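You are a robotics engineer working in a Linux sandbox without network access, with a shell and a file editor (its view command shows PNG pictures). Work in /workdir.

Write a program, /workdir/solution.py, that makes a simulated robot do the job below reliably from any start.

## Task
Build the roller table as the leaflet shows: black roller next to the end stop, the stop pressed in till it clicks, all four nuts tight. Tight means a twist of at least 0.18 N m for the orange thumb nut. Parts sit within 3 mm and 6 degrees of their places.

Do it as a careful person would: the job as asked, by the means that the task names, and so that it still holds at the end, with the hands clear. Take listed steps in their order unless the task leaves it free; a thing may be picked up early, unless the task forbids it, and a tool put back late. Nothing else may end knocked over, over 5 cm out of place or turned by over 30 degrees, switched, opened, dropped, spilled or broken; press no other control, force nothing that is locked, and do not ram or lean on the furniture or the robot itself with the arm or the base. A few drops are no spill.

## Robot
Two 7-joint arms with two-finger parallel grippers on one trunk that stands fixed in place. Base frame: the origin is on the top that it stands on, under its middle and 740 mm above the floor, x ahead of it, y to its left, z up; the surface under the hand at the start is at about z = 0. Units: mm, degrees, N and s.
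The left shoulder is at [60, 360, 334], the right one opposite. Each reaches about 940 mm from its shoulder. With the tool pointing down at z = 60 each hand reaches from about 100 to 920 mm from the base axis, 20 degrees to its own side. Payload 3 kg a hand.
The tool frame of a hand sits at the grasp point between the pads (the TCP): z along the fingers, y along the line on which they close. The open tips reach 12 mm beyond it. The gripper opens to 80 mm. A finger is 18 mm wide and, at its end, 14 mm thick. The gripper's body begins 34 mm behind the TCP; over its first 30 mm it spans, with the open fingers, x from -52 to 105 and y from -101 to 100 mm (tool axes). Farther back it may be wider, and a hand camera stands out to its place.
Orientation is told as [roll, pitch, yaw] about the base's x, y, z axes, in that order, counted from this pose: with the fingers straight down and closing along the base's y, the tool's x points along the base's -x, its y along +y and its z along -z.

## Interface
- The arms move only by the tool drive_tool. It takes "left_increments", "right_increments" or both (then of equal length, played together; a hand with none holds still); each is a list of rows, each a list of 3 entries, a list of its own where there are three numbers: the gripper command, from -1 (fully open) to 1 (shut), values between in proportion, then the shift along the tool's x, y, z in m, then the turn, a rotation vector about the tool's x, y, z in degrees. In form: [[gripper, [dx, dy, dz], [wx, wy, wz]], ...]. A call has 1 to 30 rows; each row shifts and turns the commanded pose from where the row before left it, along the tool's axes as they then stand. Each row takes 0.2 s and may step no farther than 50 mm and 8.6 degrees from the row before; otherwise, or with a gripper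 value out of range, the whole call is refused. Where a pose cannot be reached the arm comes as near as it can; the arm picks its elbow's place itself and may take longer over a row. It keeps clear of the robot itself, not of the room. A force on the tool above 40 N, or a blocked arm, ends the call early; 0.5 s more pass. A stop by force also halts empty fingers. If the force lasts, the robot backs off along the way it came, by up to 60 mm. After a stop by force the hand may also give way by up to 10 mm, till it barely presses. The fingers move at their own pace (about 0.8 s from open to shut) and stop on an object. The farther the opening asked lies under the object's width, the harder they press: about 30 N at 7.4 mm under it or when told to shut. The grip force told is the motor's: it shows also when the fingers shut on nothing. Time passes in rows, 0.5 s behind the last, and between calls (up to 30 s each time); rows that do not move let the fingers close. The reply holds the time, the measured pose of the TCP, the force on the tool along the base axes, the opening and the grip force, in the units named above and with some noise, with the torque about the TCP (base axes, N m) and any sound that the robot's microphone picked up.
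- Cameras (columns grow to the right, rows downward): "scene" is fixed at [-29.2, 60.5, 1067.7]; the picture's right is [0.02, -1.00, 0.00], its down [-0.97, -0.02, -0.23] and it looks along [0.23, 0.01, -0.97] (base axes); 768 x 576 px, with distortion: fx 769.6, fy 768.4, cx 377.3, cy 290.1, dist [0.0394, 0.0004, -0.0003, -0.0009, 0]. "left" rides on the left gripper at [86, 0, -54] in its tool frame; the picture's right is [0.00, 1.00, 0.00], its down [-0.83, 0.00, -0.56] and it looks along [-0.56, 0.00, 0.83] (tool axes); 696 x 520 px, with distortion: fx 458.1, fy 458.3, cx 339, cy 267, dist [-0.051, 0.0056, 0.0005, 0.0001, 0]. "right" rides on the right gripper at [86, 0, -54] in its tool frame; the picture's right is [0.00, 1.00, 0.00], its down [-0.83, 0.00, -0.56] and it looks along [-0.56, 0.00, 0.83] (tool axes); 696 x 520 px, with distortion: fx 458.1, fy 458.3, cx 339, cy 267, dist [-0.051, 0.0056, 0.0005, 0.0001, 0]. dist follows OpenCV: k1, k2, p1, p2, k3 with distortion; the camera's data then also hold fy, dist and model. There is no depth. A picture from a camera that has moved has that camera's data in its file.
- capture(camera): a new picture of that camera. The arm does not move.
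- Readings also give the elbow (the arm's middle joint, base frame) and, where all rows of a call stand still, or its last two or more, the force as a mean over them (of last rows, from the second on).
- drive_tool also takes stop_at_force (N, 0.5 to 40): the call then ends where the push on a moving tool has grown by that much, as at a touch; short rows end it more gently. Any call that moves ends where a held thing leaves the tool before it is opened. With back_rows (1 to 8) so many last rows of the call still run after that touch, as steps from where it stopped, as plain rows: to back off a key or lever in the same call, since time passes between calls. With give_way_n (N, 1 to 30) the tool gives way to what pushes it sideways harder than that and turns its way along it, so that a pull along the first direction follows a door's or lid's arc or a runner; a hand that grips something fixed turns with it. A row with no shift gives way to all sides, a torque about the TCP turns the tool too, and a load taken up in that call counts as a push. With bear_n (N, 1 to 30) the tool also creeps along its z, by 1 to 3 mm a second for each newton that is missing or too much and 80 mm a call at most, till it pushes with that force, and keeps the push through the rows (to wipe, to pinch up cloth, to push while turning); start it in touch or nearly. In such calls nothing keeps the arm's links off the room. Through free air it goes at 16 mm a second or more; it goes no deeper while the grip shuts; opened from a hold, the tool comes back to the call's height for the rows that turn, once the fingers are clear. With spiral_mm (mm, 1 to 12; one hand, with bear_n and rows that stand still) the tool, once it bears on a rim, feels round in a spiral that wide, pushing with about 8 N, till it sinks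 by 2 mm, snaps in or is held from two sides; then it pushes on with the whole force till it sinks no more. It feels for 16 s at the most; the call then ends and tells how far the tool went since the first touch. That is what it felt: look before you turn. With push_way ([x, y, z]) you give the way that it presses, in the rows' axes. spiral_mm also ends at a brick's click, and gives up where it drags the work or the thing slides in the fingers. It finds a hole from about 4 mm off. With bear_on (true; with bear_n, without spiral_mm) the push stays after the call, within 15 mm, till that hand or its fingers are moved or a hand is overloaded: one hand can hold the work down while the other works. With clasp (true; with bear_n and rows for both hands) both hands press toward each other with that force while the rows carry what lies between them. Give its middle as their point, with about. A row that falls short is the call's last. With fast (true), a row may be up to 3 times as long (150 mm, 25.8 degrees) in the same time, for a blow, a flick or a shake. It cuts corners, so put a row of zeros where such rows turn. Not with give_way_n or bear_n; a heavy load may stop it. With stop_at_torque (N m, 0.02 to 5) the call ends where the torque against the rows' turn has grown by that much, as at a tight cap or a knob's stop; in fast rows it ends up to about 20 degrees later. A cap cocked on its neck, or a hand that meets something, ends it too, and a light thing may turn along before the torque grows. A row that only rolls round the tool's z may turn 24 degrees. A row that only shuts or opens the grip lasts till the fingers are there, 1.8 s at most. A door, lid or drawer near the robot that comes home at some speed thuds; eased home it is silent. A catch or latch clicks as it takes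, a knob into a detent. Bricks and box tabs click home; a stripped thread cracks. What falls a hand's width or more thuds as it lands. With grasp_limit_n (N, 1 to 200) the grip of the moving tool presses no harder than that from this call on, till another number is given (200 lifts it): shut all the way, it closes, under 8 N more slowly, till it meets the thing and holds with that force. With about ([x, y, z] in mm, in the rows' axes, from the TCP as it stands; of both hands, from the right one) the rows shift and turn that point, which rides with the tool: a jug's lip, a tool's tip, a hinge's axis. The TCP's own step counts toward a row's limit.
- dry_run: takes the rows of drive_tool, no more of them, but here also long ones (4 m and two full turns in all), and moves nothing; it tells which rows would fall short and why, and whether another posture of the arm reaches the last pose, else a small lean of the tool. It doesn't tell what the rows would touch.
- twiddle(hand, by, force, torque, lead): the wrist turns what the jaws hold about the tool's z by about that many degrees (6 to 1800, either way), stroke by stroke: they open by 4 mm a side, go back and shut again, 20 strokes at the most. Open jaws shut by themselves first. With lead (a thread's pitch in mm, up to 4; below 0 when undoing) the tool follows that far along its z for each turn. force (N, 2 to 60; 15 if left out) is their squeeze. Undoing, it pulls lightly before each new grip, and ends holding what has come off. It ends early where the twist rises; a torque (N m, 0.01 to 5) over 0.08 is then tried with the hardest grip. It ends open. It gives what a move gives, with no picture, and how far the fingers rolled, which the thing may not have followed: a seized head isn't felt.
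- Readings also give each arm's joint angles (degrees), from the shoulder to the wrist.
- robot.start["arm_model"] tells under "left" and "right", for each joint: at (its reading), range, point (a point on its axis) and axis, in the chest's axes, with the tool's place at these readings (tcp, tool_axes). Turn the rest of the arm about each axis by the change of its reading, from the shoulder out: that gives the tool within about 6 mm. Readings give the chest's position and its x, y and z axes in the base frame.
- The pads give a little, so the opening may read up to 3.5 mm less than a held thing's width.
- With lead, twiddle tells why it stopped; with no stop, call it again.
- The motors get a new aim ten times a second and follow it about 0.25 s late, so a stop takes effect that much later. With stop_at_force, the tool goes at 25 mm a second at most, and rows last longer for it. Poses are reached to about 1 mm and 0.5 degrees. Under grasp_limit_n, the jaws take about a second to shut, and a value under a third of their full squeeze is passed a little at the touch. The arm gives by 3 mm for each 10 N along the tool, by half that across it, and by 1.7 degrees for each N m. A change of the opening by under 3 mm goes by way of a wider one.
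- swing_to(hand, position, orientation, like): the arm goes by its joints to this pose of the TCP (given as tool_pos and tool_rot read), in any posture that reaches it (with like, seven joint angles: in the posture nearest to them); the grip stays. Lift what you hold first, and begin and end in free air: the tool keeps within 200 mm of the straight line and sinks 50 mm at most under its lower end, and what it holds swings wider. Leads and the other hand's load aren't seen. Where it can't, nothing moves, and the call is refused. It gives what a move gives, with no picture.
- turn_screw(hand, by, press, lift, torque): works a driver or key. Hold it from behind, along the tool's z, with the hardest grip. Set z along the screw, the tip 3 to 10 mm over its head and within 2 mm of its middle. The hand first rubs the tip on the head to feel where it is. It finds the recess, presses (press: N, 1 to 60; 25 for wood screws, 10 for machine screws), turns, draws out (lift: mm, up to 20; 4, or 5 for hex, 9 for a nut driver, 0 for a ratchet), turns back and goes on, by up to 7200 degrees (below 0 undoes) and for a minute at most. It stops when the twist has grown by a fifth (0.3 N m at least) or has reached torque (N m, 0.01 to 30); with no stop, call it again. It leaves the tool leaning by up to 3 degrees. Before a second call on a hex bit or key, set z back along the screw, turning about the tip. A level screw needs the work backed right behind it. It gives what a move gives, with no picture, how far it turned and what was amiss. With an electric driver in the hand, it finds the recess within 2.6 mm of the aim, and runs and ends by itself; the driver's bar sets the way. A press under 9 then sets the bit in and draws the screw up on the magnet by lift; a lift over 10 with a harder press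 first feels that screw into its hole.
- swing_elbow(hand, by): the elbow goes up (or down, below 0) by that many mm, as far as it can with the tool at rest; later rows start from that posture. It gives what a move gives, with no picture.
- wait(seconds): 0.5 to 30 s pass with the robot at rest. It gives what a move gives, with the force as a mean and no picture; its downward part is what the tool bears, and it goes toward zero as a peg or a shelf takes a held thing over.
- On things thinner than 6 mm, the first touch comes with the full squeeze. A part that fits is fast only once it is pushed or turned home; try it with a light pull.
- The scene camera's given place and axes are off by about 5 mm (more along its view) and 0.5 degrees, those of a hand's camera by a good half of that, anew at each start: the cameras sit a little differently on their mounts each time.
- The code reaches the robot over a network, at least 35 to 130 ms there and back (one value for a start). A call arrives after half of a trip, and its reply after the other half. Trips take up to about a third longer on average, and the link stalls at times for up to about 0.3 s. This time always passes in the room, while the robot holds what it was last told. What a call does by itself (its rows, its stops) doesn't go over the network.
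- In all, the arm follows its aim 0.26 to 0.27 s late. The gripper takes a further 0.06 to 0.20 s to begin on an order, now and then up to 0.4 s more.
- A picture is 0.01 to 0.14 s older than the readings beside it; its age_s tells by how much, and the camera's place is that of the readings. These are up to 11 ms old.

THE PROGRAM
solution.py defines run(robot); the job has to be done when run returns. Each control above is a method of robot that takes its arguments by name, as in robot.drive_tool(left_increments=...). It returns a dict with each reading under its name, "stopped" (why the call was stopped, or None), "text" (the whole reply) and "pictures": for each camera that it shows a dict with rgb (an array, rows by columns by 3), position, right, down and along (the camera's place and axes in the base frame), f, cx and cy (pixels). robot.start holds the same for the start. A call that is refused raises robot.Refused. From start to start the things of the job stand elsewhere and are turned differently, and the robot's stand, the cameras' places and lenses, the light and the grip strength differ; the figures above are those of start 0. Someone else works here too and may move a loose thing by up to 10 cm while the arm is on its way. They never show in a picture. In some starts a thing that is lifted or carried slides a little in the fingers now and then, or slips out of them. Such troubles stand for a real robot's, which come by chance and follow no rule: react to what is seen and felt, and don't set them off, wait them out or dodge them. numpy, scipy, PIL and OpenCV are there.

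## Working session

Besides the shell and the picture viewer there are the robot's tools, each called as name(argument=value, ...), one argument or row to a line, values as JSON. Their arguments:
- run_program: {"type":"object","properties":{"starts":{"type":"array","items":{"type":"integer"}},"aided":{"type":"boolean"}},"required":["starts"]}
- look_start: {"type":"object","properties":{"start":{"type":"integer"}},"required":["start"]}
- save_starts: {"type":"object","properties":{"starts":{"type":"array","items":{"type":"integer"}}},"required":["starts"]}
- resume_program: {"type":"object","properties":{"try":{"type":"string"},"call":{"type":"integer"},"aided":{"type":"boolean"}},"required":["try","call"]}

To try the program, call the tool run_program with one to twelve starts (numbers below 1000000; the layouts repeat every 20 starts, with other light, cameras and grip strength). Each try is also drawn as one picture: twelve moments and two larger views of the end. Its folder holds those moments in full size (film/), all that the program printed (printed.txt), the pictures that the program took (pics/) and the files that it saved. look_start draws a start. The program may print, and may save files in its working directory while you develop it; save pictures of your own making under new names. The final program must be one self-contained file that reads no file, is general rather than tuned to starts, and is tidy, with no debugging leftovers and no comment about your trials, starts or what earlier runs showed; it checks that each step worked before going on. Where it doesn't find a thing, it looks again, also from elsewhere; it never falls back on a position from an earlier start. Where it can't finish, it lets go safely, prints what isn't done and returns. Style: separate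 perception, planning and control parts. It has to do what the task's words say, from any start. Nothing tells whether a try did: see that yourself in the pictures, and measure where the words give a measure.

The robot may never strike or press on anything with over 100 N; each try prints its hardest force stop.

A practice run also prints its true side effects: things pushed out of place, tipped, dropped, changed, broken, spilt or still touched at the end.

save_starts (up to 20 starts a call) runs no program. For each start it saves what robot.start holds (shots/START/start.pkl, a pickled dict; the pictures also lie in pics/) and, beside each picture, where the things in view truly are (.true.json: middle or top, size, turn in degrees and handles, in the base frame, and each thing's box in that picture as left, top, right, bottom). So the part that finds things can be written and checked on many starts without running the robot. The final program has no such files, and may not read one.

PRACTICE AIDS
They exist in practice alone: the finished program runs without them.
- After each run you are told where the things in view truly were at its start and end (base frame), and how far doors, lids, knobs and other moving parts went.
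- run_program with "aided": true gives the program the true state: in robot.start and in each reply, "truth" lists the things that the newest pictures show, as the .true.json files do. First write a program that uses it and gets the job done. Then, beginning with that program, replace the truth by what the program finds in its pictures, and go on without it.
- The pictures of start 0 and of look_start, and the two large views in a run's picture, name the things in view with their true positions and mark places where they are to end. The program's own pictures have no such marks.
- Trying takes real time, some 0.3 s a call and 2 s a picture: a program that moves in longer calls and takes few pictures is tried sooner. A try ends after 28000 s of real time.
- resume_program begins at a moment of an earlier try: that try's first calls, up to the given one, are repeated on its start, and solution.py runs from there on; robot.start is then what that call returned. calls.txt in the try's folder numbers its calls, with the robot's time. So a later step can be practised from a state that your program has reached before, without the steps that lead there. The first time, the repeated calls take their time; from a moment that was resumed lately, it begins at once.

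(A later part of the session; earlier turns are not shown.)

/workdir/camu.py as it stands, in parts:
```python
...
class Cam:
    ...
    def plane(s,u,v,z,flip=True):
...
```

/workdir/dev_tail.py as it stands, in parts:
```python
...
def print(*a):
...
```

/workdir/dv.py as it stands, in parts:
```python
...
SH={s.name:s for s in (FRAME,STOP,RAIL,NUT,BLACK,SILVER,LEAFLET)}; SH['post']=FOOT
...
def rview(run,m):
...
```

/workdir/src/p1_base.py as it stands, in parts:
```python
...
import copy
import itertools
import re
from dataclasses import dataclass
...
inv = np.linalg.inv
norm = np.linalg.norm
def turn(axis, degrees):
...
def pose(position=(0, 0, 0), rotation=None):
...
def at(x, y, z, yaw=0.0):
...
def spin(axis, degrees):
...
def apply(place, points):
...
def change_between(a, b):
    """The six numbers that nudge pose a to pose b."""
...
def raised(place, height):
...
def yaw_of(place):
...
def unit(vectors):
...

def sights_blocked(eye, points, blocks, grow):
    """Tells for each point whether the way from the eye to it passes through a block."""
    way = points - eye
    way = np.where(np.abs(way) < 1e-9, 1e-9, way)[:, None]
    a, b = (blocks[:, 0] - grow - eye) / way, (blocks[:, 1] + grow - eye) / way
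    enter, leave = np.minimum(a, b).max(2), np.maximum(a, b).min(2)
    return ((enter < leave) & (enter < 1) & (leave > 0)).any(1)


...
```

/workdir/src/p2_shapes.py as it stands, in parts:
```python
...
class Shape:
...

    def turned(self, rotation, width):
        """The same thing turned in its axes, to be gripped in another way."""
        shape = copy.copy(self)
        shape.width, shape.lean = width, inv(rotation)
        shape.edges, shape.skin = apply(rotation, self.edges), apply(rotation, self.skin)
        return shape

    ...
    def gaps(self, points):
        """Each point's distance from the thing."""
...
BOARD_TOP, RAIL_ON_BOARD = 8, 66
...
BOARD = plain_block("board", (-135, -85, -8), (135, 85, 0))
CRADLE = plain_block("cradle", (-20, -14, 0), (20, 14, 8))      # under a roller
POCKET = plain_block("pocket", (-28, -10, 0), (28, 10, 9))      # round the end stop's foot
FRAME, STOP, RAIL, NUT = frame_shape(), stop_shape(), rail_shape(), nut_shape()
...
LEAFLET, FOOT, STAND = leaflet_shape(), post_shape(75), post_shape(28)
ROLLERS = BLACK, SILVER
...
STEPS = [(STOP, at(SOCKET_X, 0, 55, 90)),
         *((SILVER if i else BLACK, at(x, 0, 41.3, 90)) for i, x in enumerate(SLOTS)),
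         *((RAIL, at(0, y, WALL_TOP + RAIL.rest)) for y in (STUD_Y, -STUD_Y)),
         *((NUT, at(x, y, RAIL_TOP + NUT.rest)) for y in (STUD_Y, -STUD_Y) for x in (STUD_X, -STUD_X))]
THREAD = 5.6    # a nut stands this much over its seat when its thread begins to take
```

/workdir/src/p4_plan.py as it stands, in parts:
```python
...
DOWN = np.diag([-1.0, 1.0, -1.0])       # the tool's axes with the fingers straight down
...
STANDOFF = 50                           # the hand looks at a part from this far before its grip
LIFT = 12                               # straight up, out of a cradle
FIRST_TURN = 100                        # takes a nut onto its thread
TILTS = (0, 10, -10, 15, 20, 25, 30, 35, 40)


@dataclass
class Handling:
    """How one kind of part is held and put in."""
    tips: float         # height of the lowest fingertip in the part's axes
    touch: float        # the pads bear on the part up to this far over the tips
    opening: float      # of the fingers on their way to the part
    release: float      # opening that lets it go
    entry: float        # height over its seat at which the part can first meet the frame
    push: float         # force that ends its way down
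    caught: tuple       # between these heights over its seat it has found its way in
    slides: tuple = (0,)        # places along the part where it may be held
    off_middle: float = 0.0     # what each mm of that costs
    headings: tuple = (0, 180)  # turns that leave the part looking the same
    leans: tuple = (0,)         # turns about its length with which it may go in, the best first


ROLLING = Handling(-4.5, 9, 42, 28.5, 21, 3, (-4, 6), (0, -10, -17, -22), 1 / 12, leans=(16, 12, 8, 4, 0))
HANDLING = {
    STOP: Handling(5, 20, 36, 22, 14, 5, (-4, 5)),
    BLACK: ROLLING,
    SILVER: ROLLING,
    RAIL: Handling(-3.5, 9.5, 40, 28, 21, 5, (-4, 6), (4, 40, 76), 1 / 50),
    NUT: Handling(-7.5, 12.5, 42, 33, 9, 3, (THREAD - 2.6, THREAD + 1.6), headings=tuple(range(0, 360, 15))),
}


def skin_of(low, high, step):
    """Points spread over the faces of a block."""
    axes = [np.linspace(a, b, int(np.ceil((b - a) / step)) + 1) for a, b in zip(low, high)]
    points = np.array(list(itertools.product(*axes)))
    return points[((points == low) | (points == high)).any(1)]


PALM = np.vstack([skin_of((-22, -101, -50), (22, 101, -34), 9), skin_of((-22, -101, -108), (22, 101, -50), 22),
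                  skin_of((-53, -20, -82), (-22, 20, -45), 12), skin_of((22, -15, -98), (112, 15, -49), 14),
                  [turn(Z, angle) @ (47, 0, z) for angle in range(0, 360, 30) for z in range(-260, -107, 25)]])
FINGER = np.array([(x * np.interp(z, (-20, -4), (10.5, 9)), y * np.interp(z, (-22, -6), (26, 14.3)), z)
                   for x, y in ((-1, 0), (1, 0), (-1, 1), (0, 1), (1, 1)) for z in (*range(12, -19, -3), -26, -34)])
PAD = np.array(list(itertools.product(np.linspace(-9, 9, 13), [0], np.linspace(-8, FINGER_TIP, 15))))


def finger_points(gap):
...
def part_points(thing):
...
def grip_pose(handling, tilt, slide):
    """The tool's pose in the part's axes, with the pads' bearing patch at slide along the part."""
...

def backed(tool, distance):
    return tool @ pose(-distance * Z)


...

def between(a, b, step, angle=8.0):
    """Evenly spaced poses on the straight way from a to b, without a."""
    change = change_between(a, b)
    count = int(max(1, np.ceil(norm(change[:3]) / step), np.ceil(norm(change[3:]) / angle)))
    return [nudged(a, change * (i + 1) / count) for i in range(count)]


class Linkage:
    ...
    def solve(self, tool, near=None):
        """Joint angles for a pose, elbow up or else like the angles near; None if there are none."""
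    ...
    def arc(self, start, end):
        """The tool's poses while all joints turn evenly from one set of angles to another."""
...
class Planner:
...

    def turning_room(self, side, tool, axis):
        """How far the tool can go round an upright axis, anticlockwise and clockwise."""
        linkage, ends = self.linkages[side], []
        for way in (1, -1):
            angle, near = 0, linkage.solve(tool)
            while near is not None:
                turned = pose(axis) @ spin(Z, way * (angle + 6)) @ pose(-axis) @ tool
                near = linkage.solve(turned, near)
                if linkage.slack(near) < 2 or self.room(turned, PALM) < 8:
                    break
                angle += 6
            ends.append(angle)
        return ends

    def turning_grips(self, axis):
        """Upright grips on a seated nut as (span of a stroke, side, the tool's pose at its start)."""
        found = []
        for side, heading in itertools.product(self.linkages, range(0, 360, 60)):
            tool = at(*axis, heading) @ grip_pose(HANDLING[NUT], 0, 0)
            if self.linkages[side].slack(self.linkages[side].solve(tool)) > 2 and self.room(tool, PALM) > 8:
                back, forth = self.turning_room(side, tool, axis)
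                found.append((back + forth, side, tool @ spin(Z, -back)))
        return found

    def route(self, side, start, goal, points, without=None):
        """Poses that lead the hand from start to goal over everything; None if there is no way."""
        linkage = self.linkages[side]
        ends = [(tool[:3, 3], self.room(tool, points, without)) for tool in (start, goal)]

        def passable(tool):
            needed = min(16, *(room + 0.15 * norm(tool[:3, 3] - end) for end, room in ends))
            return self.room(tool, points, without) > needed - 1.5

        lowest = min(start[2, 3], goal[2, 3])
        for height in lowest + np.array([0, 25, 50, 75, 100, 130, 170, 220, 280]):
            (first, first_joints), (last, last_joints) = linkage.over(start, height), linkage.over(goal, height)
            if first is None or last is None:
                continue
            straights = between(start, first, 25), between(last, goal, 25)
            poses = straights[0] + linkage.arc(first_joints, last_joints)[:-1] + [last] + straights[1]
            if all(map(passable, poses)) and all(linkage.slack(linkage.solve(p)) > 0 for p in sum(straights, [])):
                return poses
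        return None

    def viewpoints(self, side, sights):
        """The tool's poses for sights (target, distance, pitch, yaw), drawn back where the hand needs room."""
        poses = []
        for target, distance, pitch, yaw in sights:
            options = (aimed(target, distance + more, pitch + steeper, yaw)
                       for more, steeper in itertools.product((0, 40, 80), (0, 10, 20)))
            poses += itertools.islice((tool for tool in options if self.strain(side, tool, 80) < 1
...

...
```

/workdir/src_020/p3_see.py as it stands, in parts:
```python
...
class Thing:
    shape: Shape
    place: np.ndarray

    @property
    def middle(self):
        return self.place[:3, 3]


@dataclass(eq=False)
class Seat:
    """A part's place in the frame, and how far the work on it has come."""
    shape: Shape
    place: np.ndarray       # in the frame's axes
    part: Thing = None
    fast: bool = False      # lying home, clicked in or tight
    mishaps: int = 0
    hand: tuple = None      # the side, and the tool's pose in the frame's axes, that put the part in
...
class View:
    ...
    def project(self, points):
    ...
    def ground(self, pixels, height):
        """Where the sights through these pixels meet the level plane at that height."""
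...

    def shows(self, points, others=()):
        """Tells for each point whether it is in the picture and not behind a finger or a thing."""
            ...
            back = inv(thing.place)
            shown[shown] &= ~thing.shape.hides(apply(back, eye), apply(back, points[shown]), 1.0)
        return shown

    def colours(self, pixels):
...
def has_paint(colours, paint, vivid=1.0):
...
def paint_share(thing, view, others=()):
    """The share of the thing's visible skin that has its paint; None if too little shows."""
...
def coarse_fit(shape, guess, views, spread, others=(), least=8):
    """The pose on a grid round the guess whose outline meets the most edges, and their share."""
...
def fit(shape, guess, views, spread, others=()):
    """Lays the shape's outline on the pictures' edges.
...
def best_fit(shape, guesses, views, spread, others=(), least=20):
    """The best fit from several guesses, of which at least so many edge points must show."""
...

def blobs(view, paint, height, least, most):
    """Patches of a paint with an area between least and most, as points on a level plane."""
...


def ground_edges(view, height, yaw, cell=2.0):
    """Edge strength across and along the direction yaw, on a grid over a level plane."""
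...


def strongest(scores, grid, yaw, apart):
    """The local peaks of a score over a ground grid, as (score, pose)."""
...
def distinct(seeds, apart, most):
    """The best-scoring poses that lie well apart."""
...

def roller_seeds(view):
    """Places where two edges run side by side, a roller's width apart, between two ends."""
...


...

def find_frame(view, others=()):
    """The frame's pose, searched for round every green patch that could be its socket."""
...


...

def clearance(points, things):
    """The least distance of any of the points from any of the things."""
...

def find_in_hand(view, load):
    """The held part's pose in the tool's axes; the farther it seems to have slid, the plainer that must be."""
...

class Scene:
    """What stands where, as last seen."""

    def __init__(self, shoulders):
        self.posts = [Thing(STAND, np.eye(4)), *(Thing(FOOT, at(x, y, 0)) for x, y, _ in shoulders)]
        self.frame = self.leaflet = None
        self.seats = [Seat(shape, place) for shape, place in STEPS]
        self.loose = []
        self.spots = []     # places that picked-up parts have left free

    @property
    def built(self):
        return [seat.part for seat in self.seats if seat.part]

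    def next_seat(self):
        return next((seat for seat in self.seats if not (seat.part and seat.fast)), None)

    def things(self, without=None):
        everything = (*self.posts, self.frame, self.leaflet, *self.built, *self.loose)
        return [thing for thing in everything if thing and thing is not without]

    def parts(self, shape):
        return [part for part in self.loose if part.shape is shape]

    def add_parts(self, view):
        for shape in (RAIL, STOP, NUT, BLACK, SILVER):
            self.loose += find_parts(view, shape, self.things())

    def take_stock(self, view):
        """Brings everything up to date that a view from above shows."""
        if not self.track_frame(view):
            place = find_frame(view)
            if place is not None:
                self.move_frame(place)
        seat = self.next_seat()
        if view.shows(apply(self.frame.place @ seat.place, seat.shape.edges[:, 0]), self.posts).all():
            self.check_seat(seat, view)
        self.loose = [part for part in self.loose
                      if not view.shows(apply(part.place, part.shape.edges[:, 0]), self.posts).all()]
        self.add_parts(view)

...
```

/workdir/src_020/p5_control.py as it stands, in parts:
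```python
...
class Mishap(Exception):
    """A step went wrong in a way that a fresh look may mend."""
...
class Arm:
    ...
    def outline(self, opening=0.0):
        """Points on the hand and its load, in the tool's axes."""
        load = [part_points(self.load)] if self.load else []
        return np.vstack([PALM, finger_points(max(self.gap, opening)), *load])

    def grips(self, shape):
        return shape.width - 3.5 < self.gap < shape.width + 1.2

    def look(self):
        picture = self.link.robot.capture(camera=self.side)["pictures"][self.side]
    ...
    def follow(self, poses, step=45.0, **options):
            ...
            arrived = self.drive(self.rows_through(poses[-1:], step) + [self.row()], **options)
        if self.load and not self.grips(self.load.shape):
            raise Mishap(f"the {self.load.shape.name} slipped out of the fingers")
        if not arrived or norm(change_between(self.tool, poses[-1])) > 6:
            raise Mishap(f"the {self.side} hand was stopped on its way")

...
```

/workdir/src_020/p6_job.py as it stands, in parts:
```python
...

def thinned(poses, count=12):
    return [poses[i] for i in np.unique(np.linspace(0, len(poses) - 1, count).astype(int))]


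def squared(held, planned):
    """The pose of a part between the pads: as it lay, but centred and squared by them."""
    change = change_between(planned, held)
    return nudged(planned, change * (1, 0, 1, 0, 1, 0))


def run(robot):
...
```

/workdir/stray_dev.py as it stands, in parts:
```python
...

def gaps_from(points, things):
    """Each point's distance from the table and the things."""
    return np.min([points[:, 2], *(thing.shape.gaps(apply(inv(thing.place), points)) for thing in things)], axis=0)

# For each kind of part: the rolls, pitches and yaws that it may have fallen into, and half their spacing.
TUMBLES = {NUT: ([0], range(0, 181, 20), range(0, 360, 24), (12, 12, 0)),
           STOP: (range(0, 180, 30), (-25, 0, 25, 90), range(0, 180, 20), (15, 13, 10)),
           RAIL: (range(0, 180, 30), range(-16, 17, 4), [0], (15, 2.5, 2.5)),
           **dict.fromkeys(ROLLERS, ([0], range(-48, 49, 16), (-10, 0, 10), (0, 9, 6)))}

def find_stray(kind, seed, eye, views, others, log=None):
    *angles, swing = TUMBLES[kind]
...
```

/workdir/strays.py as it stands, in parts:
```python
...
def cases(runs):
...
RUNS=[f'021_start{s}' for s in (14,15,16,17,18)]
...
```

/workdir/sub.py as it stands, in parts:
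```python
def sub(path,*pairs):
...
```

```bash
cd /workdir && cp -r src src_021 && python - <<'E'
from sub import *
# ---------------------------------------------------------------- geometry and shapes
sub('src/p1_base.py',
('''def sights_blocked(''', '''def wrapped(angle):
    return (angle + 180) % 360 - 180


def sights_blocked('''))
sub('src/p2_shapes.py',
('''    def turned(self, rotation, width):
        """The same thing turned in its axes, to be gripped in another way."""
        shape = copy.copy(self)
''','''    def turned(self, axis, degrees, width):
        """The same thing turned in its axes, to be gripped in another way."""
        shape, rotation = copy.copy(self), spin(unit(axis), degrees)
'''))
# ---------------------------------------------------------------- perception
P='src/p3_see.py'
sub(P,
('''    shape: Shape
    place: np.ndarray

    @property
    def middle(self):
        return self.place[:3, 3]
''','''    shape: Shape
    place: np.ndarray
    astray: bool = False    # it has fallen or was moved, and may lie in any way

    @property
    def middle(self):
        return self.place[:3, 3]

    @property
    def level(self):
        return self.place[2, 2] > np.cos(np.radians(4))

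    @property
    def points(self):
        return apply(self.place, np.vstack([self.shape.edges[::3, 0], self.shape.skin[:, 0]]))
'''),
('''    def shows(self, points, others=()):''','''    def shows(self, points, others=(), grow=1.0):'''),
('''apply(back, points[shown]), 1.0)''','''apply(back, points[shown]), grow)'''))
between(P,'def blobs(','def ground_edges(','''def blobs(view, paint, height, least, most, others=()):
    """Patches of a paint, with an area between least and most and on no known thing, as points on a level plane."""
    pixel_area = ((view.place[2, 3] - height) / view.focal[0]) ** 2
    known, patches = [thing for thing in others if thing.shape.paint == paint or thing.shape is LEAFLET], []
    for vivid in (1.0, 1.5):
        mask = has_paint(view.image, paint, vivid)
        if known and mask.any():
            mask[mask] = view.shows(view.ground(np.argwhere(mask)[:, ::-1], 0), known, 2.0)
        mask = cv2.morphologyEx(np.uint8(mask), cv2.MORPH_OPEN, np.ones((3, 3)))
        count, labels, stats, _ = cv2.connectedComponentsWithStats(mask)
        patches += [view.ground(np.argwhere(labels == label)[::3, ::-1], height) for label in range(1, count)
                    if least < stats[label, cv2.CC_STAT_AREA] * pixel_area < most]
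    return patches


def box_round(points):
    """The pose, x along its length, and the length of the smallest level rectangle round some points."""
    centre, sides, yaw = cv2.minAreaRect(np.float32(points[:, :2]))
    return at(*centre, points[0, 2], yaw + 90 * (sides[0] < sides[1])), max(sides)


''')
between(P,'def roller_seeds(','def find_frame(','''def roller_seeds(view, height):
    """Places where two edges run side by side, a roller's width apart, between two ends."""
    seeds = []
    for yaw in range(0, 180, 9):
        grid, (across, along) = ground_edges(view, height, yaw)
        sides = ndimage.uniform_filter1d(ndimage.maximum_filter1d(across, 3, axis=0), 29, axis=1)
        ends = ndimage.uniform_filter1d(ndimage.maximum_filter1d(along, 3, axis=1), 11, axis=0)
        sides = np.minimum(np.roll(sides, 7, axis=0), np.roll(sides, -7, axis=0))
        ends = np.minimum(np.roll(ends, 17, axis=1), np.roll(ends, -17, axis=1))
        seeds += strongest(np.sqrt(np.maximum(sides * ends, 0)), grid, yaw, 9)
    return distinct(seeds, 14, 40)


def confirmed(shape, result, views, others, support=0.55):
    """Tells whether a fit's edges and the paint inside them bear it out."""
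    shares = [paint_share(Thing(shape, result.place), view, others) for view in views]
    shares = [share for share in shares if share is not None]
    return result.count >= 25 and result.support > support and bool(shares) and np.mean(shares) > 0.5


def level_spread(shape, shift, yaw):
    """The spread of a fit in which a part stays level; a long part's heading is the better known."""
    return shift, shift, 0, 0, 0, yaw * {NUT: 0, RAIL: 0.27}.get(shape, 1)


def find_parts(view, shape, others):
    """All parts of one shape that the view shows in good order on a board, apart from the known other things."""
    if shape in ROLLERS:
        seeds = roller_seeds(view, 19)
    else:
        patches = blobs(view, shape.paint, BOARD_TOP + 1.3 * shape.rest, 150, 2500 if shape is NUT else 12000)
        seeds = [box_round(points)[0] for points in patches]
    found = []
    for seed in seeds:
        seed, known = raised(seed, BOARD_TOP + shape.rest - seed[2, 3]), [*others, *found]
        if view.shows(seed[None, :3, 3], known)[0] and clearance(seed[None, :3, 3], known) > 8:
            guesses = [seed @ spin(Z, yaw) for yaw in range(0, 180, 15 if shape is STOP else 180)]
            result = best_fit(shape, guesses, [view], level_spread(shape, 8, 8), known)
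            if confirmed(shape, result, [view], known) and clearance(result.place[None, :3, 3], known) > 8:
                found.append(Thing(shape, result.place))
    return found


def suspects(view, shape, others):
    """Rough poses, the likeliest first, at which a view from above may show a part that is not yet known."""
    if shape not in ROLLERS:
        patches = blobs(view, shape.paint, 20, 90, 12000, others)
        patches += [np.vstack(patches)] if patches and shape is RAIL else []
        size = {NUT: 28, STOP: 55, RAIL: 245}[shape]
        rated = [(1 - abs(np.log(length / size)), seed) for seed, length in map(box_round, patches)]
        return distinct([seed for seed in rated if seed[0] > (0.8 if shape is RAIL else 0.3)], 25, 3)
    rated = []
    for height in (19, 50):
        for seed in roller_seeds(view, height):
            result = fit(shape, raised(seed, height), [view], (7, 5, 14, 0, 20, 6))
            behind = view.ground(view.project(apply(result.place, np.outer(range(-30, 31, 5), X))), 15)
            if view.shows(behind, others).mean() > 0.3:
                rated.append((result.score * (paint_share(Thing(shape, result.place), view) or 0), result.place))
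    return distinct([seed for seed in rated if seed[0] > 0.25], 25, 2)


# The rolls, pitches and yaws in which a fallen part is looked for, and the leeway round each of them.
TUMBLES = {NUT: ([0], range(10, 180, 20), range(0, 360, 24), (12, 12, 0)),
           STOP: (range(0, 180, 30), (-25, 0, 25, 90), range(0, 180, 20), (15, 13, 10)),
           RAIL: (range(0, 180, 30), range(-16, 17, 4), (-4, 0, 4), (15, 2.5, 2.5)),
           **dict.fromkeys(ROLLERS, ([0], range(-48, 49, 16), range(-24, 25, 12), (0, 9, 7)))}


def find_stray(shape, seed, eye, views, others):
    """The part that lies, turned in any way, somewhere along the sight from an eye to a rough pose; or None."""
    *angles, swing = TUMBLES[shape]
    sight, seed = (eye - seed[:3, 3]) / (eye[2] - seed[2, 3]), at(*seed[:3, 3], yaw_of(seed))
    turns = [spin(Z, yaw) @ spin(Y, pitch) @ spin(X, roll) for roll, pitch, yaw in itertools.product(*angles)]
    places = [pose((height - seed[2, 3]) * sight) @ seed @ turned for height in range(6, 80, 7) for turned in turns]
    body = np.vstack([apply(place, 0.85 * shape.skin[::2, 0]) for place in places])
    merit = -len(views) * (gaps_from(body, others) < -4).reshape(len(places), -1).mean(1)
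    for view in views:
        painted = has_paint(view.colours(view.project(body).reshape(len(places), -1, 2)), shape.paint)
        merit += ((painted - 0.6) * view.shows(body, others).reshape(len(places), -1)).mean(1)
    places, spread = [places[i] for i in np.argsort(-merit)[:160]], np.r_[25 if shape is RAIL else 7, 7, 7, swing]

    def sunk(place):
        return max(0, -1.5 - gaps_from(apply(place, shape.skin[:, 0]), others).min())

    for free, keep, weight in (((1, 1, 1, 0, 0, 0), 50, 0.01), ((0, 0, 0, 1, 1, 1), 30, 0.02), (1 / 3, 8, 0.04)):
        rough = [coarse_fit(shape, place, views, spread * free, others, 40) for place in places]
        places = [place for place, _ in sorted(rough, key=lambda result: weight * sunk(result[0]) - result[1])[:keep]]
    fits = [fit(shape, fit(shape, place, views, spread / 3, others).place, views, spread / 5, others) for place in places]
    best = max(fits, key=lambda result: (result.score - 0.25 - 0.05 * sunk(result.place)) * result.count)
    if sunk(best.place) > 3 or not confirmed(shape, best, views, others, 0.6):
        return None
    turns = shape.likes if shape.round is None else [spin(shape.round, angle) for angle in range(360)]
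    return Thing(shape, max((best.place @ turned for turned in turns), key=lambda p: p[2, 2] - abs(p[2, 1])), True)


''')
between(P,'def clearance(','def find_in_hand(','''def gaps_from(points, things):
    """Each point's distance from the table and the things."""
    return np.min([points[:, 2], *(thing.shape.gaps(apply(inv(thing.place), points)) for thing in things)], axis=0)


def clearance(points, things):
    """The least distance of any of the points from the table and the things."""
    return gaps_from(points, things).min()


''')
between(P,'class Scene:',None,'''class Scene:
    """What stands where, as last seen."""

    def __init__(self, shoulders):
        self.posts = [Thing(STAND, np.eye(4)), *(Thing(FOOT, at(x, y, 0)) for x, y, _ in shoulders)]
        self.frame = self.leaflet = None
        self.seats = [Seat(shape, place) for shape, place in STEPS]
        self.loose = []
        self.fixtures = []      # the boards, and what holds the parts on them
        self.spots = []         # parts as they could be set down

    @property
    def built(self):
        return [seat.part for seat in self.seats if seat.part]

    def next_seat(self):
        return next((seat for seat in self.seats if not (seat.part and seat.fast)), None)

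    def things(self, without=None):
        everything = (*self.posts, self.frame, self.leaflet, *self.built, *self.loose)
        return [thing for thing in everything if thing and thing is not without]

    def parts(self, shape):
        return [part for part in self.loose if part.shape is shape]

    def missing(self):
        """The kinds of part of which fewer are known than the open seats need."""
        needed = [seat.shape for seat in self.seats if not seat.part]
        return [shape for shape in dict.fromkeys(needed) if len(self.parts(shape)) < needed.count(shape)]

    def add_parts(self, view):
        """Notes the parts that a view shows as they were laid out, and what they lie on."""
        for shape in sorted(self.missing(), key=lambda shape: shape in ROLLERS):
            for part in find_parts(view, shape, self.things()):
                self.loose.append(part)
                foot = raised(part.place, -shape.rest)
                if shape is RAIL:
                    self.add_board(foot if foot[0, 1] > 0 else foot @ spin(Z, 180))
                elif shape is not NUT:
                    self.fixtures.append(Thing(POCKET if shape is STOP else CRADLE, foot))
                    self.spots += [Thing(kind, part.place) for kind in ROLLERS if shape in ROLLERS]

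    def add_board(self, strip):
        """Notes a board by the strip along its far edge on which a rail lies, and the room there and beyond it."""
        self.fixtures.append(Thing(BOARD, strip @ pose(-RAIL_ON_BOARD * Y)))
        for line in (strip, strip @ at(0, 75, -BOARD_TOP), strip @ at(0, 150, -BOARD_TOP)):
            self.spots.append(Thing(RAIL, raised(line, RAIL.rest)))
            self.spots += [Thing(NUT, line @ at(x, 0, NUT.rest)) for x in range(-80, 81, 40)]
            self.spots += [Thing(STOP, line @ at(x, 0, STOP.rest, yaw)) for x in (-80, 80) for yaw in (0, 90)]

    def free_spots(self, part):
        """Free places in which a part would lie still, the nearest first."""
        spots = [spot.place for spot in self.spots if spot.shape is part.shape
                 and clearance(raised(spot.place, 12)[None, :3, 3], self.things(part)) > 15
                 and gaps_from(spot.points + 20 * Z, self.things(part)).min() > 10]
        return sorted(spots, key=lambda spot: norm(spot[:3, 3] - part.middle))

    def take_stock(self, view):
        """Follows the frame in a view from above, and forgets the parts that are no longer where they were."""
        if not self.track_frame(view):
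            place = find_frame(view)
            if place is not None:
                self.move_frame(place)
        seat = self.next_seat()
        if seat.hand and view.shows(Thing(seat.shape, self.frame.place @ seat.place).points, self.posts).all():
            self.check_seat(seat, view)
        for part in [part for part in self.loose if view.shows(part.points, self.posts).all()]:
            self.refit(part, view, 2)

    def move_frame(self, place):
        shift = place @ inv(self.frame.place)
        for thing in (self.frame, *self.built):
            thing.place = shift @ thing.place

    def track_frame(self, view, *in_front):
        """Follows the frame where it has moved a little; tells whether it was found."""
        for spread, least in (((2.5, 2.5, 0, 0, 0, 0.8), 10), ((8, 8, 0, 0, 0, 3), 30)):
            result = fit(FRAME, self.frame.place, [view], spread, [*self.built, *in_front])
            if result.count >= least and result.support > 0.55:
                self.move_frame(result.place)
                return True
        return False

    def refit(self, part, view, shift):
        """Measures a loose part anew, unless it is hidden; forgets it, and tells so, if it is not there."""
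        shape, others = part.shape, self.things(part)
        result = fit(shape, part.place, [view], level_spread(shape, shift, shift) if part.level else (1, 1, 1, 0, 0, 0),
                     others)
        if confirmed(shape, result, [view], others, 0.45 if part.astray else 0.55):
            part.place = result.place
        elif result.count >= 25:
            self.loose.remove(part)
        return part in self.loose

    def check_seat(self, seat, view):
        """Notes, and tells, whether the view shows a part in the seat."""
        seat.part = None
        others = [self.frame, *self.built]
        for height in (THREAD, 0) if seat.shape is NUT else (0,):
            place = raised(self.frame.place @ seat.place, height)
            result = fit(seat.shape, place, [view], (2.5, 2.5, 0, 0, 0, 0.6 * (seat.shape is RAIL)), others)
            if confirmed(seat.shape, result, [view], others, 0.4) and norm(change_between(place, result.place)) < 3:
                seat.part = Thing(seat.shape, place)
        return seat.part is not None
''')
E
cat > sus_dev.py <<'E'
from strays import *
import time
C = cases(RUNS); sel = [int(a) for a in sys.argv[2:]] or range(int(sys.argv[1]), len(C), 2)
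for i in sel:
    c = C[i]; ov = rview(c['run'], c['over']); V = [rview(c['run'], m) for m in c['near']]; kind = SH[c['name']]; t0 = time.time()
    V = V + [ov] * (len(V) < 3)
    others = [t for t in ov.things if t.shape in (FRAME, LEAFLET) or abs(t.middle[2] - 8 - t.shape.rest) < .01]
    others += [Thing(SH[C[j]['name']], pickle.load(open(f'/tmp/stray{j}.pkl', 'rb'))) for j in range(i) if C[j]['run'] == c['run']]
    S = suspects(ov, kind, others); px = ov.project(c['centre'][None])[0]
    d = [round(norm(ov.project(s[None, :3, 3])[0] - px)) for s in S]
    k = next((j for j, x in enumerate(d) if x < 25), None)
    if k is None: print(i, kind.name, 'NO SUSPECT', d); continue
    t = find_stray(kind, S[k], ov.place[:3, 3], V, others)
    err = t and np.round(apply(t.place, (0, 0, -2.5 * (kind is NUT))) - c['centre'], 1)
    print(i, kind.name[:6], d, err, t and np.round(t.place[2, :3], 2), round(time.time() - t0), 'BAD' * int(t is None or norm(err) > 2.5), flush=True)
E
sed -i 's/^def part_points.*/def part_points(thing):/' src/p4_plan.py
export OMP_NUM_THREADS=1; python -c "import dv"; (python sus_dev.py 0 > /tmp/s0.txt 2>&1 & sleep 3; python sus_dev.py 1 > /tmp/s1.txt 2>&1; wait); sort -n /tmp/s0.txt /tmp/s1.txt
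```

```text
0 end st [1] [-0.4  0.1  0.6] [0.02 1.   0.01] 6 
1 black  [13, 225] [-0.3 -0.  -0.1] [ 0.61 -0.    0.79] 9 
2 silver [1, 355] [ 0.3 -0.3 -0.7] [ 0. -0.  1.] 9 
3 rail [3, 91] [-0.8  0.2  0.1] [-0.08  0.62  0.78] 12 
4 rail [10] None None 12 BAD
5 nut [4] [-0.5 -0.4 -0.4] [0.02 0.   1.  ] 6 
6 nut [3] [ 0.6  0.1 -0.9] [ 0.7  -0.01  0.71] 6 
7 nut [36, 8] None None 6 BAD
8 end st [4] [-0.1  0.2 -0.1] [-0. -0.  1.] 7 
9 black  [1] None None 11 BAD
10 silver [0, 52] [-0.1  0.  -1.2] [0.01 0.   1.  ] 7 
11 silver [1, 72] [ 0.5  0.3 -0.2] [-0.01 -0.    1.  ] 9 
12 silver [247, 2] [ 0.1  0.2 -0.6] [-0. -0.  1.] 6 
13 rail [4] [0.6 0.  0.7] [-0.14  0.19  0.97] 11 
14 rail [1] [ 0.   0.1 -0.1] [0.04 0.14 0.99] 12 
15 nut [2] [ 0.1 -0.4  0.7] [0.86 0.01 0.51] 7 
16 nut [2] [ 0.6 -0.2  1. ] [-0.03  0.    1.  ] 5 
17 nut [1] [ 0.1 -0.3  0.1] [-0.19  0.    0.98] 7 
18 end st [1] [-0.1 -0.1  0.5] [0. 1. 0.] 6 
19 black  [1] [-0.2  0.6 -0.6] [0.07 0.   1.  ] 10 
20 silver [2, 130] [ 0.2  0.6 -0.5] [-0. -0.  1.] 10 
21 silver [1, 67] [ 0.1 -0.3 -0.1] [-0.15  0.    0.99] 10 
22 silver [0] [-0.4  0.1  0.2] [0.01 0.   1.  ] 10 
23 rail [1] [0.4 0.2 0.6] [-0.    1.    0.02] 11 
24 nut [2] [-0.1  0.2  0.4] [-0.68 -0.    0.74] 7 
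25 nut [1] [ 0.3  0.2 -0.8] [-0.01 -0.    1.  ] 6 
26 nut [1] [ 0.5  0.5 -0.1] [-0.82 -0.   -0.58] 7 
27 end st [1] [-0.3 -0.1  0.3] [0.01 1.   0.  ] 6 
28 black  [1, 160] [-0.4 -0.3  0.2] [ 0.01 -0.    1.  ] 10 
29 silver [1, 66] [-0.1  0.4  0.3] [ 0.03 -0.    1.  ] 8 
30 silver [1, 137] [-0.1  0.4  0.8] [0.07 0.   1.  ] 9 
31 rail [0] [-0.1  0.  -0.1] [-0.   -0.02  1.  ] 10 
32 nut [2] [ 0.2  0.5 -0.1] [-0.47 -0.    0.88] 6 
33 nut [1, 294] [-0.3  0.4 -0.6] [ 0.02 -0.   -1.  ] 7 
34 end st [1] [0.3 0.1 0.4] [-0.    1.    0.01] 6 
35 black  [2] [0.3 0.2 0.1] [-0.32 -0.    0.95] 11 
36 silver [0, 4] [ 0.4 -0.1  0. ] [0. 0. 1.] 12 
37 silver [4, 69] [-0.4  0.   1.5] [-0.32  0.    0.95] 9 
38 rail [1] [-0.4 -0.1  0.5] [-0.    0.01  1.  ] 12 
39 rail [1] [-0.   0.4  0.1] [-0.   -0.05  1.  ] 11 
40 nut [0] [-0.1 -0.5  0.5] [-1.   -0.   -0.02] 7 
41 nut [2] [ 0.1 -0.6  0.8] [0.7  0.   0.71] 5 
42 nut [1] [-0.2  0.1 -2.4] [ 0.1  0.  -1. ] 5 
```

```bash
cd /workdir && cat > /tmp/dbg.py <<'E'
import sol_dev
_c=sol_dev.confirmed
def c2(shape,r,views,others,support=.55):
    print('   ',np.round(r.place[:3,3]),round(r.support,2),r.count,[paint_share(Thing(shape,r.place),v,others) for v in views]); return _c(shape,r,views,others,support)
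sol_dev.confirmed=c2
E
sed 's/^import time/import time; exec(open("\/tmp\/dbg.py").read())/' sus_dev.py > /tmp/sus2.py; cp /tmp/sus2.py sus2.py; python sus2.py 0 4 7 9; python - <<'E'
from strays import *
C=cases(RUNS)
for i in (4,7,9):
    c=C[i]; p=pickle.load(open(f'/tmp/stray{i}.pkl','rb')); k=SH[c['name']]
    for j in range(i):
        if C[j]['run']==c['run']:
            g=gaps_from(apply(p,k.skin[:,0]),[Thing(SH[C[j]['name']],pickle.load(open(f'/tmp/stray{j}.pkl','rb')))]).min()
            if g<1: print(i,j,round(g,1))
E
```

```text
    [333.  88.  72.] 0.26 589 [np.float64(0.6666666666666666), np.float64(0.5), np.float64(0.5), np.float64(0.8)]
4 rail [10] None None 10 BAD
7 nut [36, 8] None None 5 BAD
9 black  [1] None None 10 BAD
7 1 0.5
7 5 -4.7
9 8 -5.4
```

```bash
cd /workdir && rm sus2.py && python - <<'E'
from sub import *
P='src/p4_plan.py'
between(P,'TILTS = (0, 10','def skin_of(','''TILTS = (0, 10, -10, 15, 20, 25, 30, 35, 40)
ANY_TILT = (0, 12, -12, 24, -24, 32, -32, 40, -40, 50, 57)


@dataclass
class Hold:
    """One way of having a part between the fingers."""
    shape: Shape        # the part, in axes that have z up and the fingers close along y
    tips: float         # height of the lowest fingertip in these axes
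    touch: float        # the pads bear on the part up to this far over the tips
    opening: float      # of the fingers on their way to the part
    slides: tuple = (0,)        # places along x where it may be held
    off_middle: float = 1 / 12  # what each mm of that costs
    tilts: tuple = ANY_TILT
    sags: tuple = (0,)          # turns about y from which it settles by itself when set down

    def grip(self, tilt, slide):
        """The tool's pose in the part's axes, with the pads' bearing patch at slide along the part."""
        rotation = turn(Y, tilt) @ DOWN
        pad = PAD @ rotation.T
        bearing = pad[pad[:, 2] <= pad[:, 2].min() + self.touch]
        return pose((-slide - bearing[:, 0].mean(), 0, self.tips - pad[:, 2].min()), rotation)


@dataclass
class Insertion:
    """How one kind of part is put in."""
    release: float      # opening that lets it go
    entry: float        # height over its seat at which the part can first meet the frame
    push: float         # force that ends its way down
    caught: tuple       # between these heights over its seat it has found its way in
    leans: tuple = (0,)         # turns about its length with which it may go in, the best first


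def either_side(*distances):
    return 0, *(sign * distance for distance in distances for sign in (1, -1))


# The first hold of each part is the one that it is built in with; the others take it up from wherever it fell.
HOLDS = {
    STOP: [Hold(STOP, 5, 20, 36, tilts=TILTS),
           Hold(STOP, 2, 20, 22, either_side(12)),
           Hold(STOP.turned(Y, 90, 12), -4, 25, 26, either_side(8, 16), 1 / 20),
           Hold(STOP.turned(X + Y + Z, 120, 46), -4.5, 10.5, 54, either_side(8, 16), 1 / 20),
           Hold(STOP.turned(X, 90, 50), -4.5, 10.5, 58, either_side(10))],
    RAIL: [Hold(RAIL, -3.5, 9.5, 40, (4, 40, 76), 1 / 50, TILTS),
           Hold(RAIL, -2.5, 8.5, 28, either_side(25, 50, 75), 1 / 25),
           Hold(RAIL.turned(X, 90, 12), -2, 11, 26, either_side(25, 50, 75), 1 / 25)],
    NUT: [Hold(NUT, -7.5, 12.5, 42, tilts=TILTS),
          *(Hold(NUT.turned(Y, angle, NUT.width), -4, 8, 33, either_side(3), 1 / 3, sags=either_side(12))
            for angle in range(0, 181, 45))],
    **{roller: [Hold(roller, -4.5, 9, 42, (0, -10, -17, -22), tilts=TILTS),
                Hold(roller, -3.5, 7, 32, either_side(12, 24)),
                Hold(roller.turned(Z, 90, 66), 5.2, 6, 75)] for roller in ROLLERS},
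}
INSERTIONS = {
    STOP: Insertion(22, 14, 5, (-4, 5)),
    RAIL: Insertion(28, 21, 5, (-4, 6)),
    NUT: Insertion(33, 9, 3, (THREAD - 2.6, THREAD + 1.6)),
    **dict.fromkeys(ROLLERS, Insertion(28.5, 21, 3, (-4, 6), (16, 12, 8, 4, 0))),
}
# How a part can lie on its side, halfway to lying right, in the axes of the part that lies right.
ON_ITS_SIDE = {STOP: [pose(-19 * Z, turn(Z, yaw) @ turn(X, 90)) for yaw in (0, 180)],
               RAIL: [pose(3 * Z, turn(X, 90))],
               NUT: [pose(2.8 * Z, turn(Z, yaw) @ turn(Y, 90)) for yaw in range(0, 360, 90)]}


''')
between(P,'def part_points(','def backed(','')
sub(P,('''def between(a, b, step''','''def thinned(poses, count=12):
    return [poses[i] for i in np.unique(np.linspace(0, len(poses) - 1, count).astype(int))]


def screwed(tool, axis, angles):
    """The tool's poses after clockwise turns round an upright axis."""
    return [pose(axis) @ spin(Z, -angle) @ pose(-axis) @ tool for angle in angles]


def between(a, b, step'''))
between(P,'@dataclass\nclass Transfer:','    def turning_room(','''@dataclass
class Transfer:
    """One way of taking a part to where it is to go."""
    cost: float
    side: str
    part: Thing
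    hold: Hold
    stance: np.ndarray  # the hold's axes in those of the part
    grip: np.ndarray    # the tool's pose in the hold's axes
    seat: np.ndarray    # where the hold's axes are to end, in those of what the part is put on

    @property
    def grasp(self):
        return self.part.place @ self.stance @ self.grip


def stances(part, hold):
    """The ways, with their costs, to lay a hold's axes on a part; the pads square a part that they meet askew."""
    shape, found = part.shape, []
    for like, askew in itertools.product(shape.likes, either_side(12, 24, 36) if part.astray else [0]):
        stance = like @ hold.shape.lean @ spin(X, askew)
        _, roll, upright = (part.place @ stance)[2, :3]
        rolling = shape.round is not None and abs(stance[:3, 0] @ shape.round) > 0.99
        if upright > 0.75 and abs(roll) < 0.6 and (rolling or abs(askew) < 30):
            found.append((4 * abs(roll) + (0 if rolling else abs(askew) / 8), stance))
    return sorted(found, key=lambda entry: entry[0])[:24]


def endings(hold, seats):
    """The poses, with their costs, in which a hold's axes can end on any of some seats."""
    return [(cost + abs(sag) / 6, seat @ like @ hold.shape.lean @ spin(Y, sag))
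            for (cost, seat), like, sag in itertools.product(seats, hold.shape.likes, hold.sags)
            if abs((seat @ like @ hold.shape.lean)[2, 1]) < 0.3]


class Planner:
    """Chooses grips and ways that the arms can reach and that keep clear of the scene."""

    def __init__(self, scene, linkages):
        self.scene, self.linkages = scene, linkages

    def near(self, tool, without, reach):
        """The things and fixtures that may be within some reach of the tool."""
        return [thing for thing in (*self.scene.things(without), *self.scene.fixtures)
                if norm((thing.place - tool)[:2, 3]) < reach + thing.shape.radius]

    def room(self, tool, points, without=None):
        """How far these points of the hand stay from everything."""
        points = apply(tool, points)
        return clearance(points, self.near(tool, without, norm(points[:, :2] - tool[:2, 3], axis=1).max() + 30))

    def fingers_fit(self, tool, gap, without):
        """The fingers may all but touch what a part lies on, and rollers in their slots, which give way a little."""
        fingers = apply(tool, finger_points(gap))
        soft = *self.scene.fixtures, *(part for part in self.scene.built if part.shape in ROLLERS)
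        return fingers[:, 2].min() > 0.3 and all(
            thing.shape.gaps(apply(inv(thing.place), fingers)).min() > (0.3 if thing in soft else self.margin(without))
            for thing in self.near(tool, without, 80))

    @staticmethod
    def margin(part):
        return 1 if part and part.astray else 2

    def strain(self, side, tool, gap, without=None):
        """The cost of having the tool at a pose; infinite if the arm or the hand does not fit."""
        room = self.room(tool, PALM, without) if tool[2, 2] < -0.35 and self.fingers_fit(tool, gap, without) else 0
        joints = self.linkages[side].solve(tool) if room > 3.5 else None
        slack = self.linkages[side].slack(joints)
        if slack < 1.5:
            return np.inf
        return max(0, 7 - slack) / 2 + max(0, 12 - room) / 2 + max(0, 1 - abs(joints[5]) / 10)

    def cost_of(self, side, stages, part):
        """The worst strain among some poses of the tool, each with its gap."""
        worst = 0.0
        for tool, gap in stages:
            worst = max(worst, self.strain(side, tool, gap, part))
            if worst == np.inf:
                break
        return worst

    def takes(self, side, part, hold, grip):
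        """The stances in which a hand can take up a part with a grip, as (cost, stance, the tool's yaw)."""
        found = []
        for cost, stance in stances(part, hold):
            tool, shut = part.place @ stance @ grip, hold.shape.width + 3
            stages = [(tool, hold.opening), (raised(tool, LIFT), shut), (backed(tool, STANDOFF), hold.opening)]
            found.append((cost + self.cost_of(side, stages + [(tool, shut)] * part.astray, part), stance, yaw_of(tool)))
        return [take for take in found if take[0] < np.inf]

    def puts(self, side, part, hold, grip, base, seats):
        """The endings in which a hand can put a part on a base with a grip, as (cost, ending, the tool's yaw)."""
        building, found = base is self.scene.frame.place, []
        for cost, ending in endings(hold, seats):
            tool, shut = base @ ending @ grip, hold.shape.width - 1
            stages = [(tool, shut), (raised(tool, INSERTIONS[part.shape].entry + 9), shut)]
            if not building:
                stages += [(tool, hold.opening)]
            elif part.shape is NUT:
                stages += [(t, shut) for t in screwed(tool, (base @ ending)[:3, 3], range(20, FIRST_TURN + 1, 20))]
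            found.append((cost + self.cost_of(side, stages, part), ending, yaw_of(tool)))
        return [put for put in found if put[0] < np.inf]

    def transfers(self, part, base, seats, grips, enough=8):
        """The ways to take a part with one of some grips to one of some seats on a base, the best first."""
        sides = [side for side, linkage in self.linkages.items() if part.middle[1] * np.sign(linkage.shoulder[1]) > -120]
        grips = [(abs(tilt) / 12 + abs(slide) * hold.off_middle + (hold is not HOLDS[part.shape][0]) / 2,
                  hold, hold.grip(tilt, slide)) for hold, tilt, slide in grips]
        found = []
        for (least, hold, grip), side in itertools.product(sorted(grips, key=lambda entry: entry[0]), sides):
            if sum(transfer.cost < least + 2 * part.astray for transfer in found) > enough:
                break
            takes = self.takes(side, part, hold, grip)
            for put_cost, ending, put_yaw in self.puts(side, part, hold, grip, base, seats) if takes else ():
                cost, stance = min(((least + put_cost + cost + abs(wrapped(put_yaw - yaw)) / 120, stance)
                                    for cost, stance, yaw in takes), key=lambda entry: entry[0])
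                found.append(Transfer(cost, side, part, hold, stance, grip, ending))
        return sorted(found, key=lambda transfer: transfer.cost)

    def to_seat(self, part, seat):
        """The ways to take a part that lies level straight to its seat in the frame."""
        hold, leans = HOLDS[part.shape][0], INSERTIONS[part.shape].leans
        grips = itertools.product([hold], [0] if part.shape is NUT else hold.tilts, hold.slides)
        seats = [((leans[0] - lean) / 10, seat @ spin(X, -lean)) for lean in leans]
        return self.transfers(part, self.scene.frame.place, seats, grips) if part.level else []

    def relays(self, part, seat):
        """Batches of ways to set a part down where it can go on to its seat, or else on its side in the clear."""
        holds, spots, rated = HOLDS[part.shape][:None if part.astray else 1], self.scene.free_spots(part)[:8], []
        grips = [(hold, *grip) for hold in holds if stances(part, hold) for grip in itertools.product(hold.tilts, hold.slides)]
        for spot in spots:
            onward = self.to_seat(Thing(part.shape, spot), seat)[:1] if len(rated) < 4 else []
            rated += [(transfer.cost + norm(spot[:3, 3] - part.middle) / 100, spot) for transfer in onward]
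        for _, spot in sorted(rated, key=lambda entry: entry[0]):
            yield self.transfers(part, np.eye(4), [(0, spot)], grips)
        for spot in spots if part.astray and part.shape in ON_ITS_SIDE else ():
            yield self.transfers(part, np.eye(4), [(0, spot @ lying) for lying in ON_ITS_SIDE[part.shape]], grips)

''')
sub(P,
('''                turned = pose(axis) @ spin(Z, way * (angle + 6)) @ pose(-axis) @ tool
''','''                turned, = screwed(tool, axis, [-way * (angle + 6)])
'''),
('grip_pose(HANDLING[NUT], 0, 0)','HOLDS[NUT][0].grip(0, 0)'),
('''        def passable(tool):
            needed = min(16, *(room + 0.15 * norm(tool[:3, 3] - end) for end, room in ends))
''','''        def passable(tool, widening):
            needed = min(16, *(room + widening * norm(tool[:3, 3] - end) for end, room in ends))
'''),
('''            straights = between(start, first, 25), between(last, goal, 25)
            poses = straights[0] + linkage.arc(first_joints, last_joints)[:-1] + [last] + straights[1]
            if all(map(passable, poses)) and all(linkage.slack(linkage.solve(p)) > 0 for p in sum(straights, [])):
                return poses
''','''            up, down = between(start, first, 25), between(last, goal, 25)
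            across = [*linkage.arc(first_joints, last_joints)[:-1], last]
            if (all(passable(tool, 0.15) for tool in (first, *across))
                    and all(passable(tool, 0) and linkage.slack(linkage.solve(tool)) > 0 for tool in up + down)):
                return up + across + down
'''),
('itertools.product((0, 40, 80), (0, 10, 20))','itertools.product((0, 40, 80, 130), (0, 10, 20))'))
sub('src/p2_shapes.py',
('''    def turned(self''','''    @functools.cached_property
    def radius(self):
        """How far the thing reaches from its origin at the most."""
        drums = [norm(middle) + np.hypot(max(-start, end), radius) for _, start, end, radius, middle in self.drums]
        return max([*drums, *norm(np.abs(self.blocks).max(1), axis=1)]) + norm(self.lean[:3, 3])

    def turned(self'''))
sub('src/p1_base.py',('import itertools\n','import functools\nimport itertools\n'))

# ---------------------------------------------------------------- control
P='src/p5_control.py'
sub(P,
('part_points(self.load)','self.load.points'),
('''    def grips(self, shape):
        return shape.width - 3.5 < self.gap < shape.width + 1.2
''','''    def grips(self, shape):
        """Tells whether the fingers are as far apart as a good grip on the shape has them."""
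        return shape.width - 3.5 < self.gap < shape.width + 1.2
'''),
('''        if self.load and not self.grips(self.load.shape):
            raise Mishap(f"the {self.load.shape.name} slipped out of the fingers")
        if not arrived or norm(change_between(self.tool, poses[-1])) > 6:
''','''        if self.load and self.gap < 4:
            lost, self.load = self.load, None
            raise Mishap(f"the {lost.shape.name} slipped out of the fingers")
        if norm(change_between(self.tool, poses[-1])) > (6 if arrived else 2.5):
'''))
E
grep -n "HANDLING\|handling\|heading\|part_points\|take_away\|grip_pose" src/p6_job.py | wc -l
```

```text
23
```

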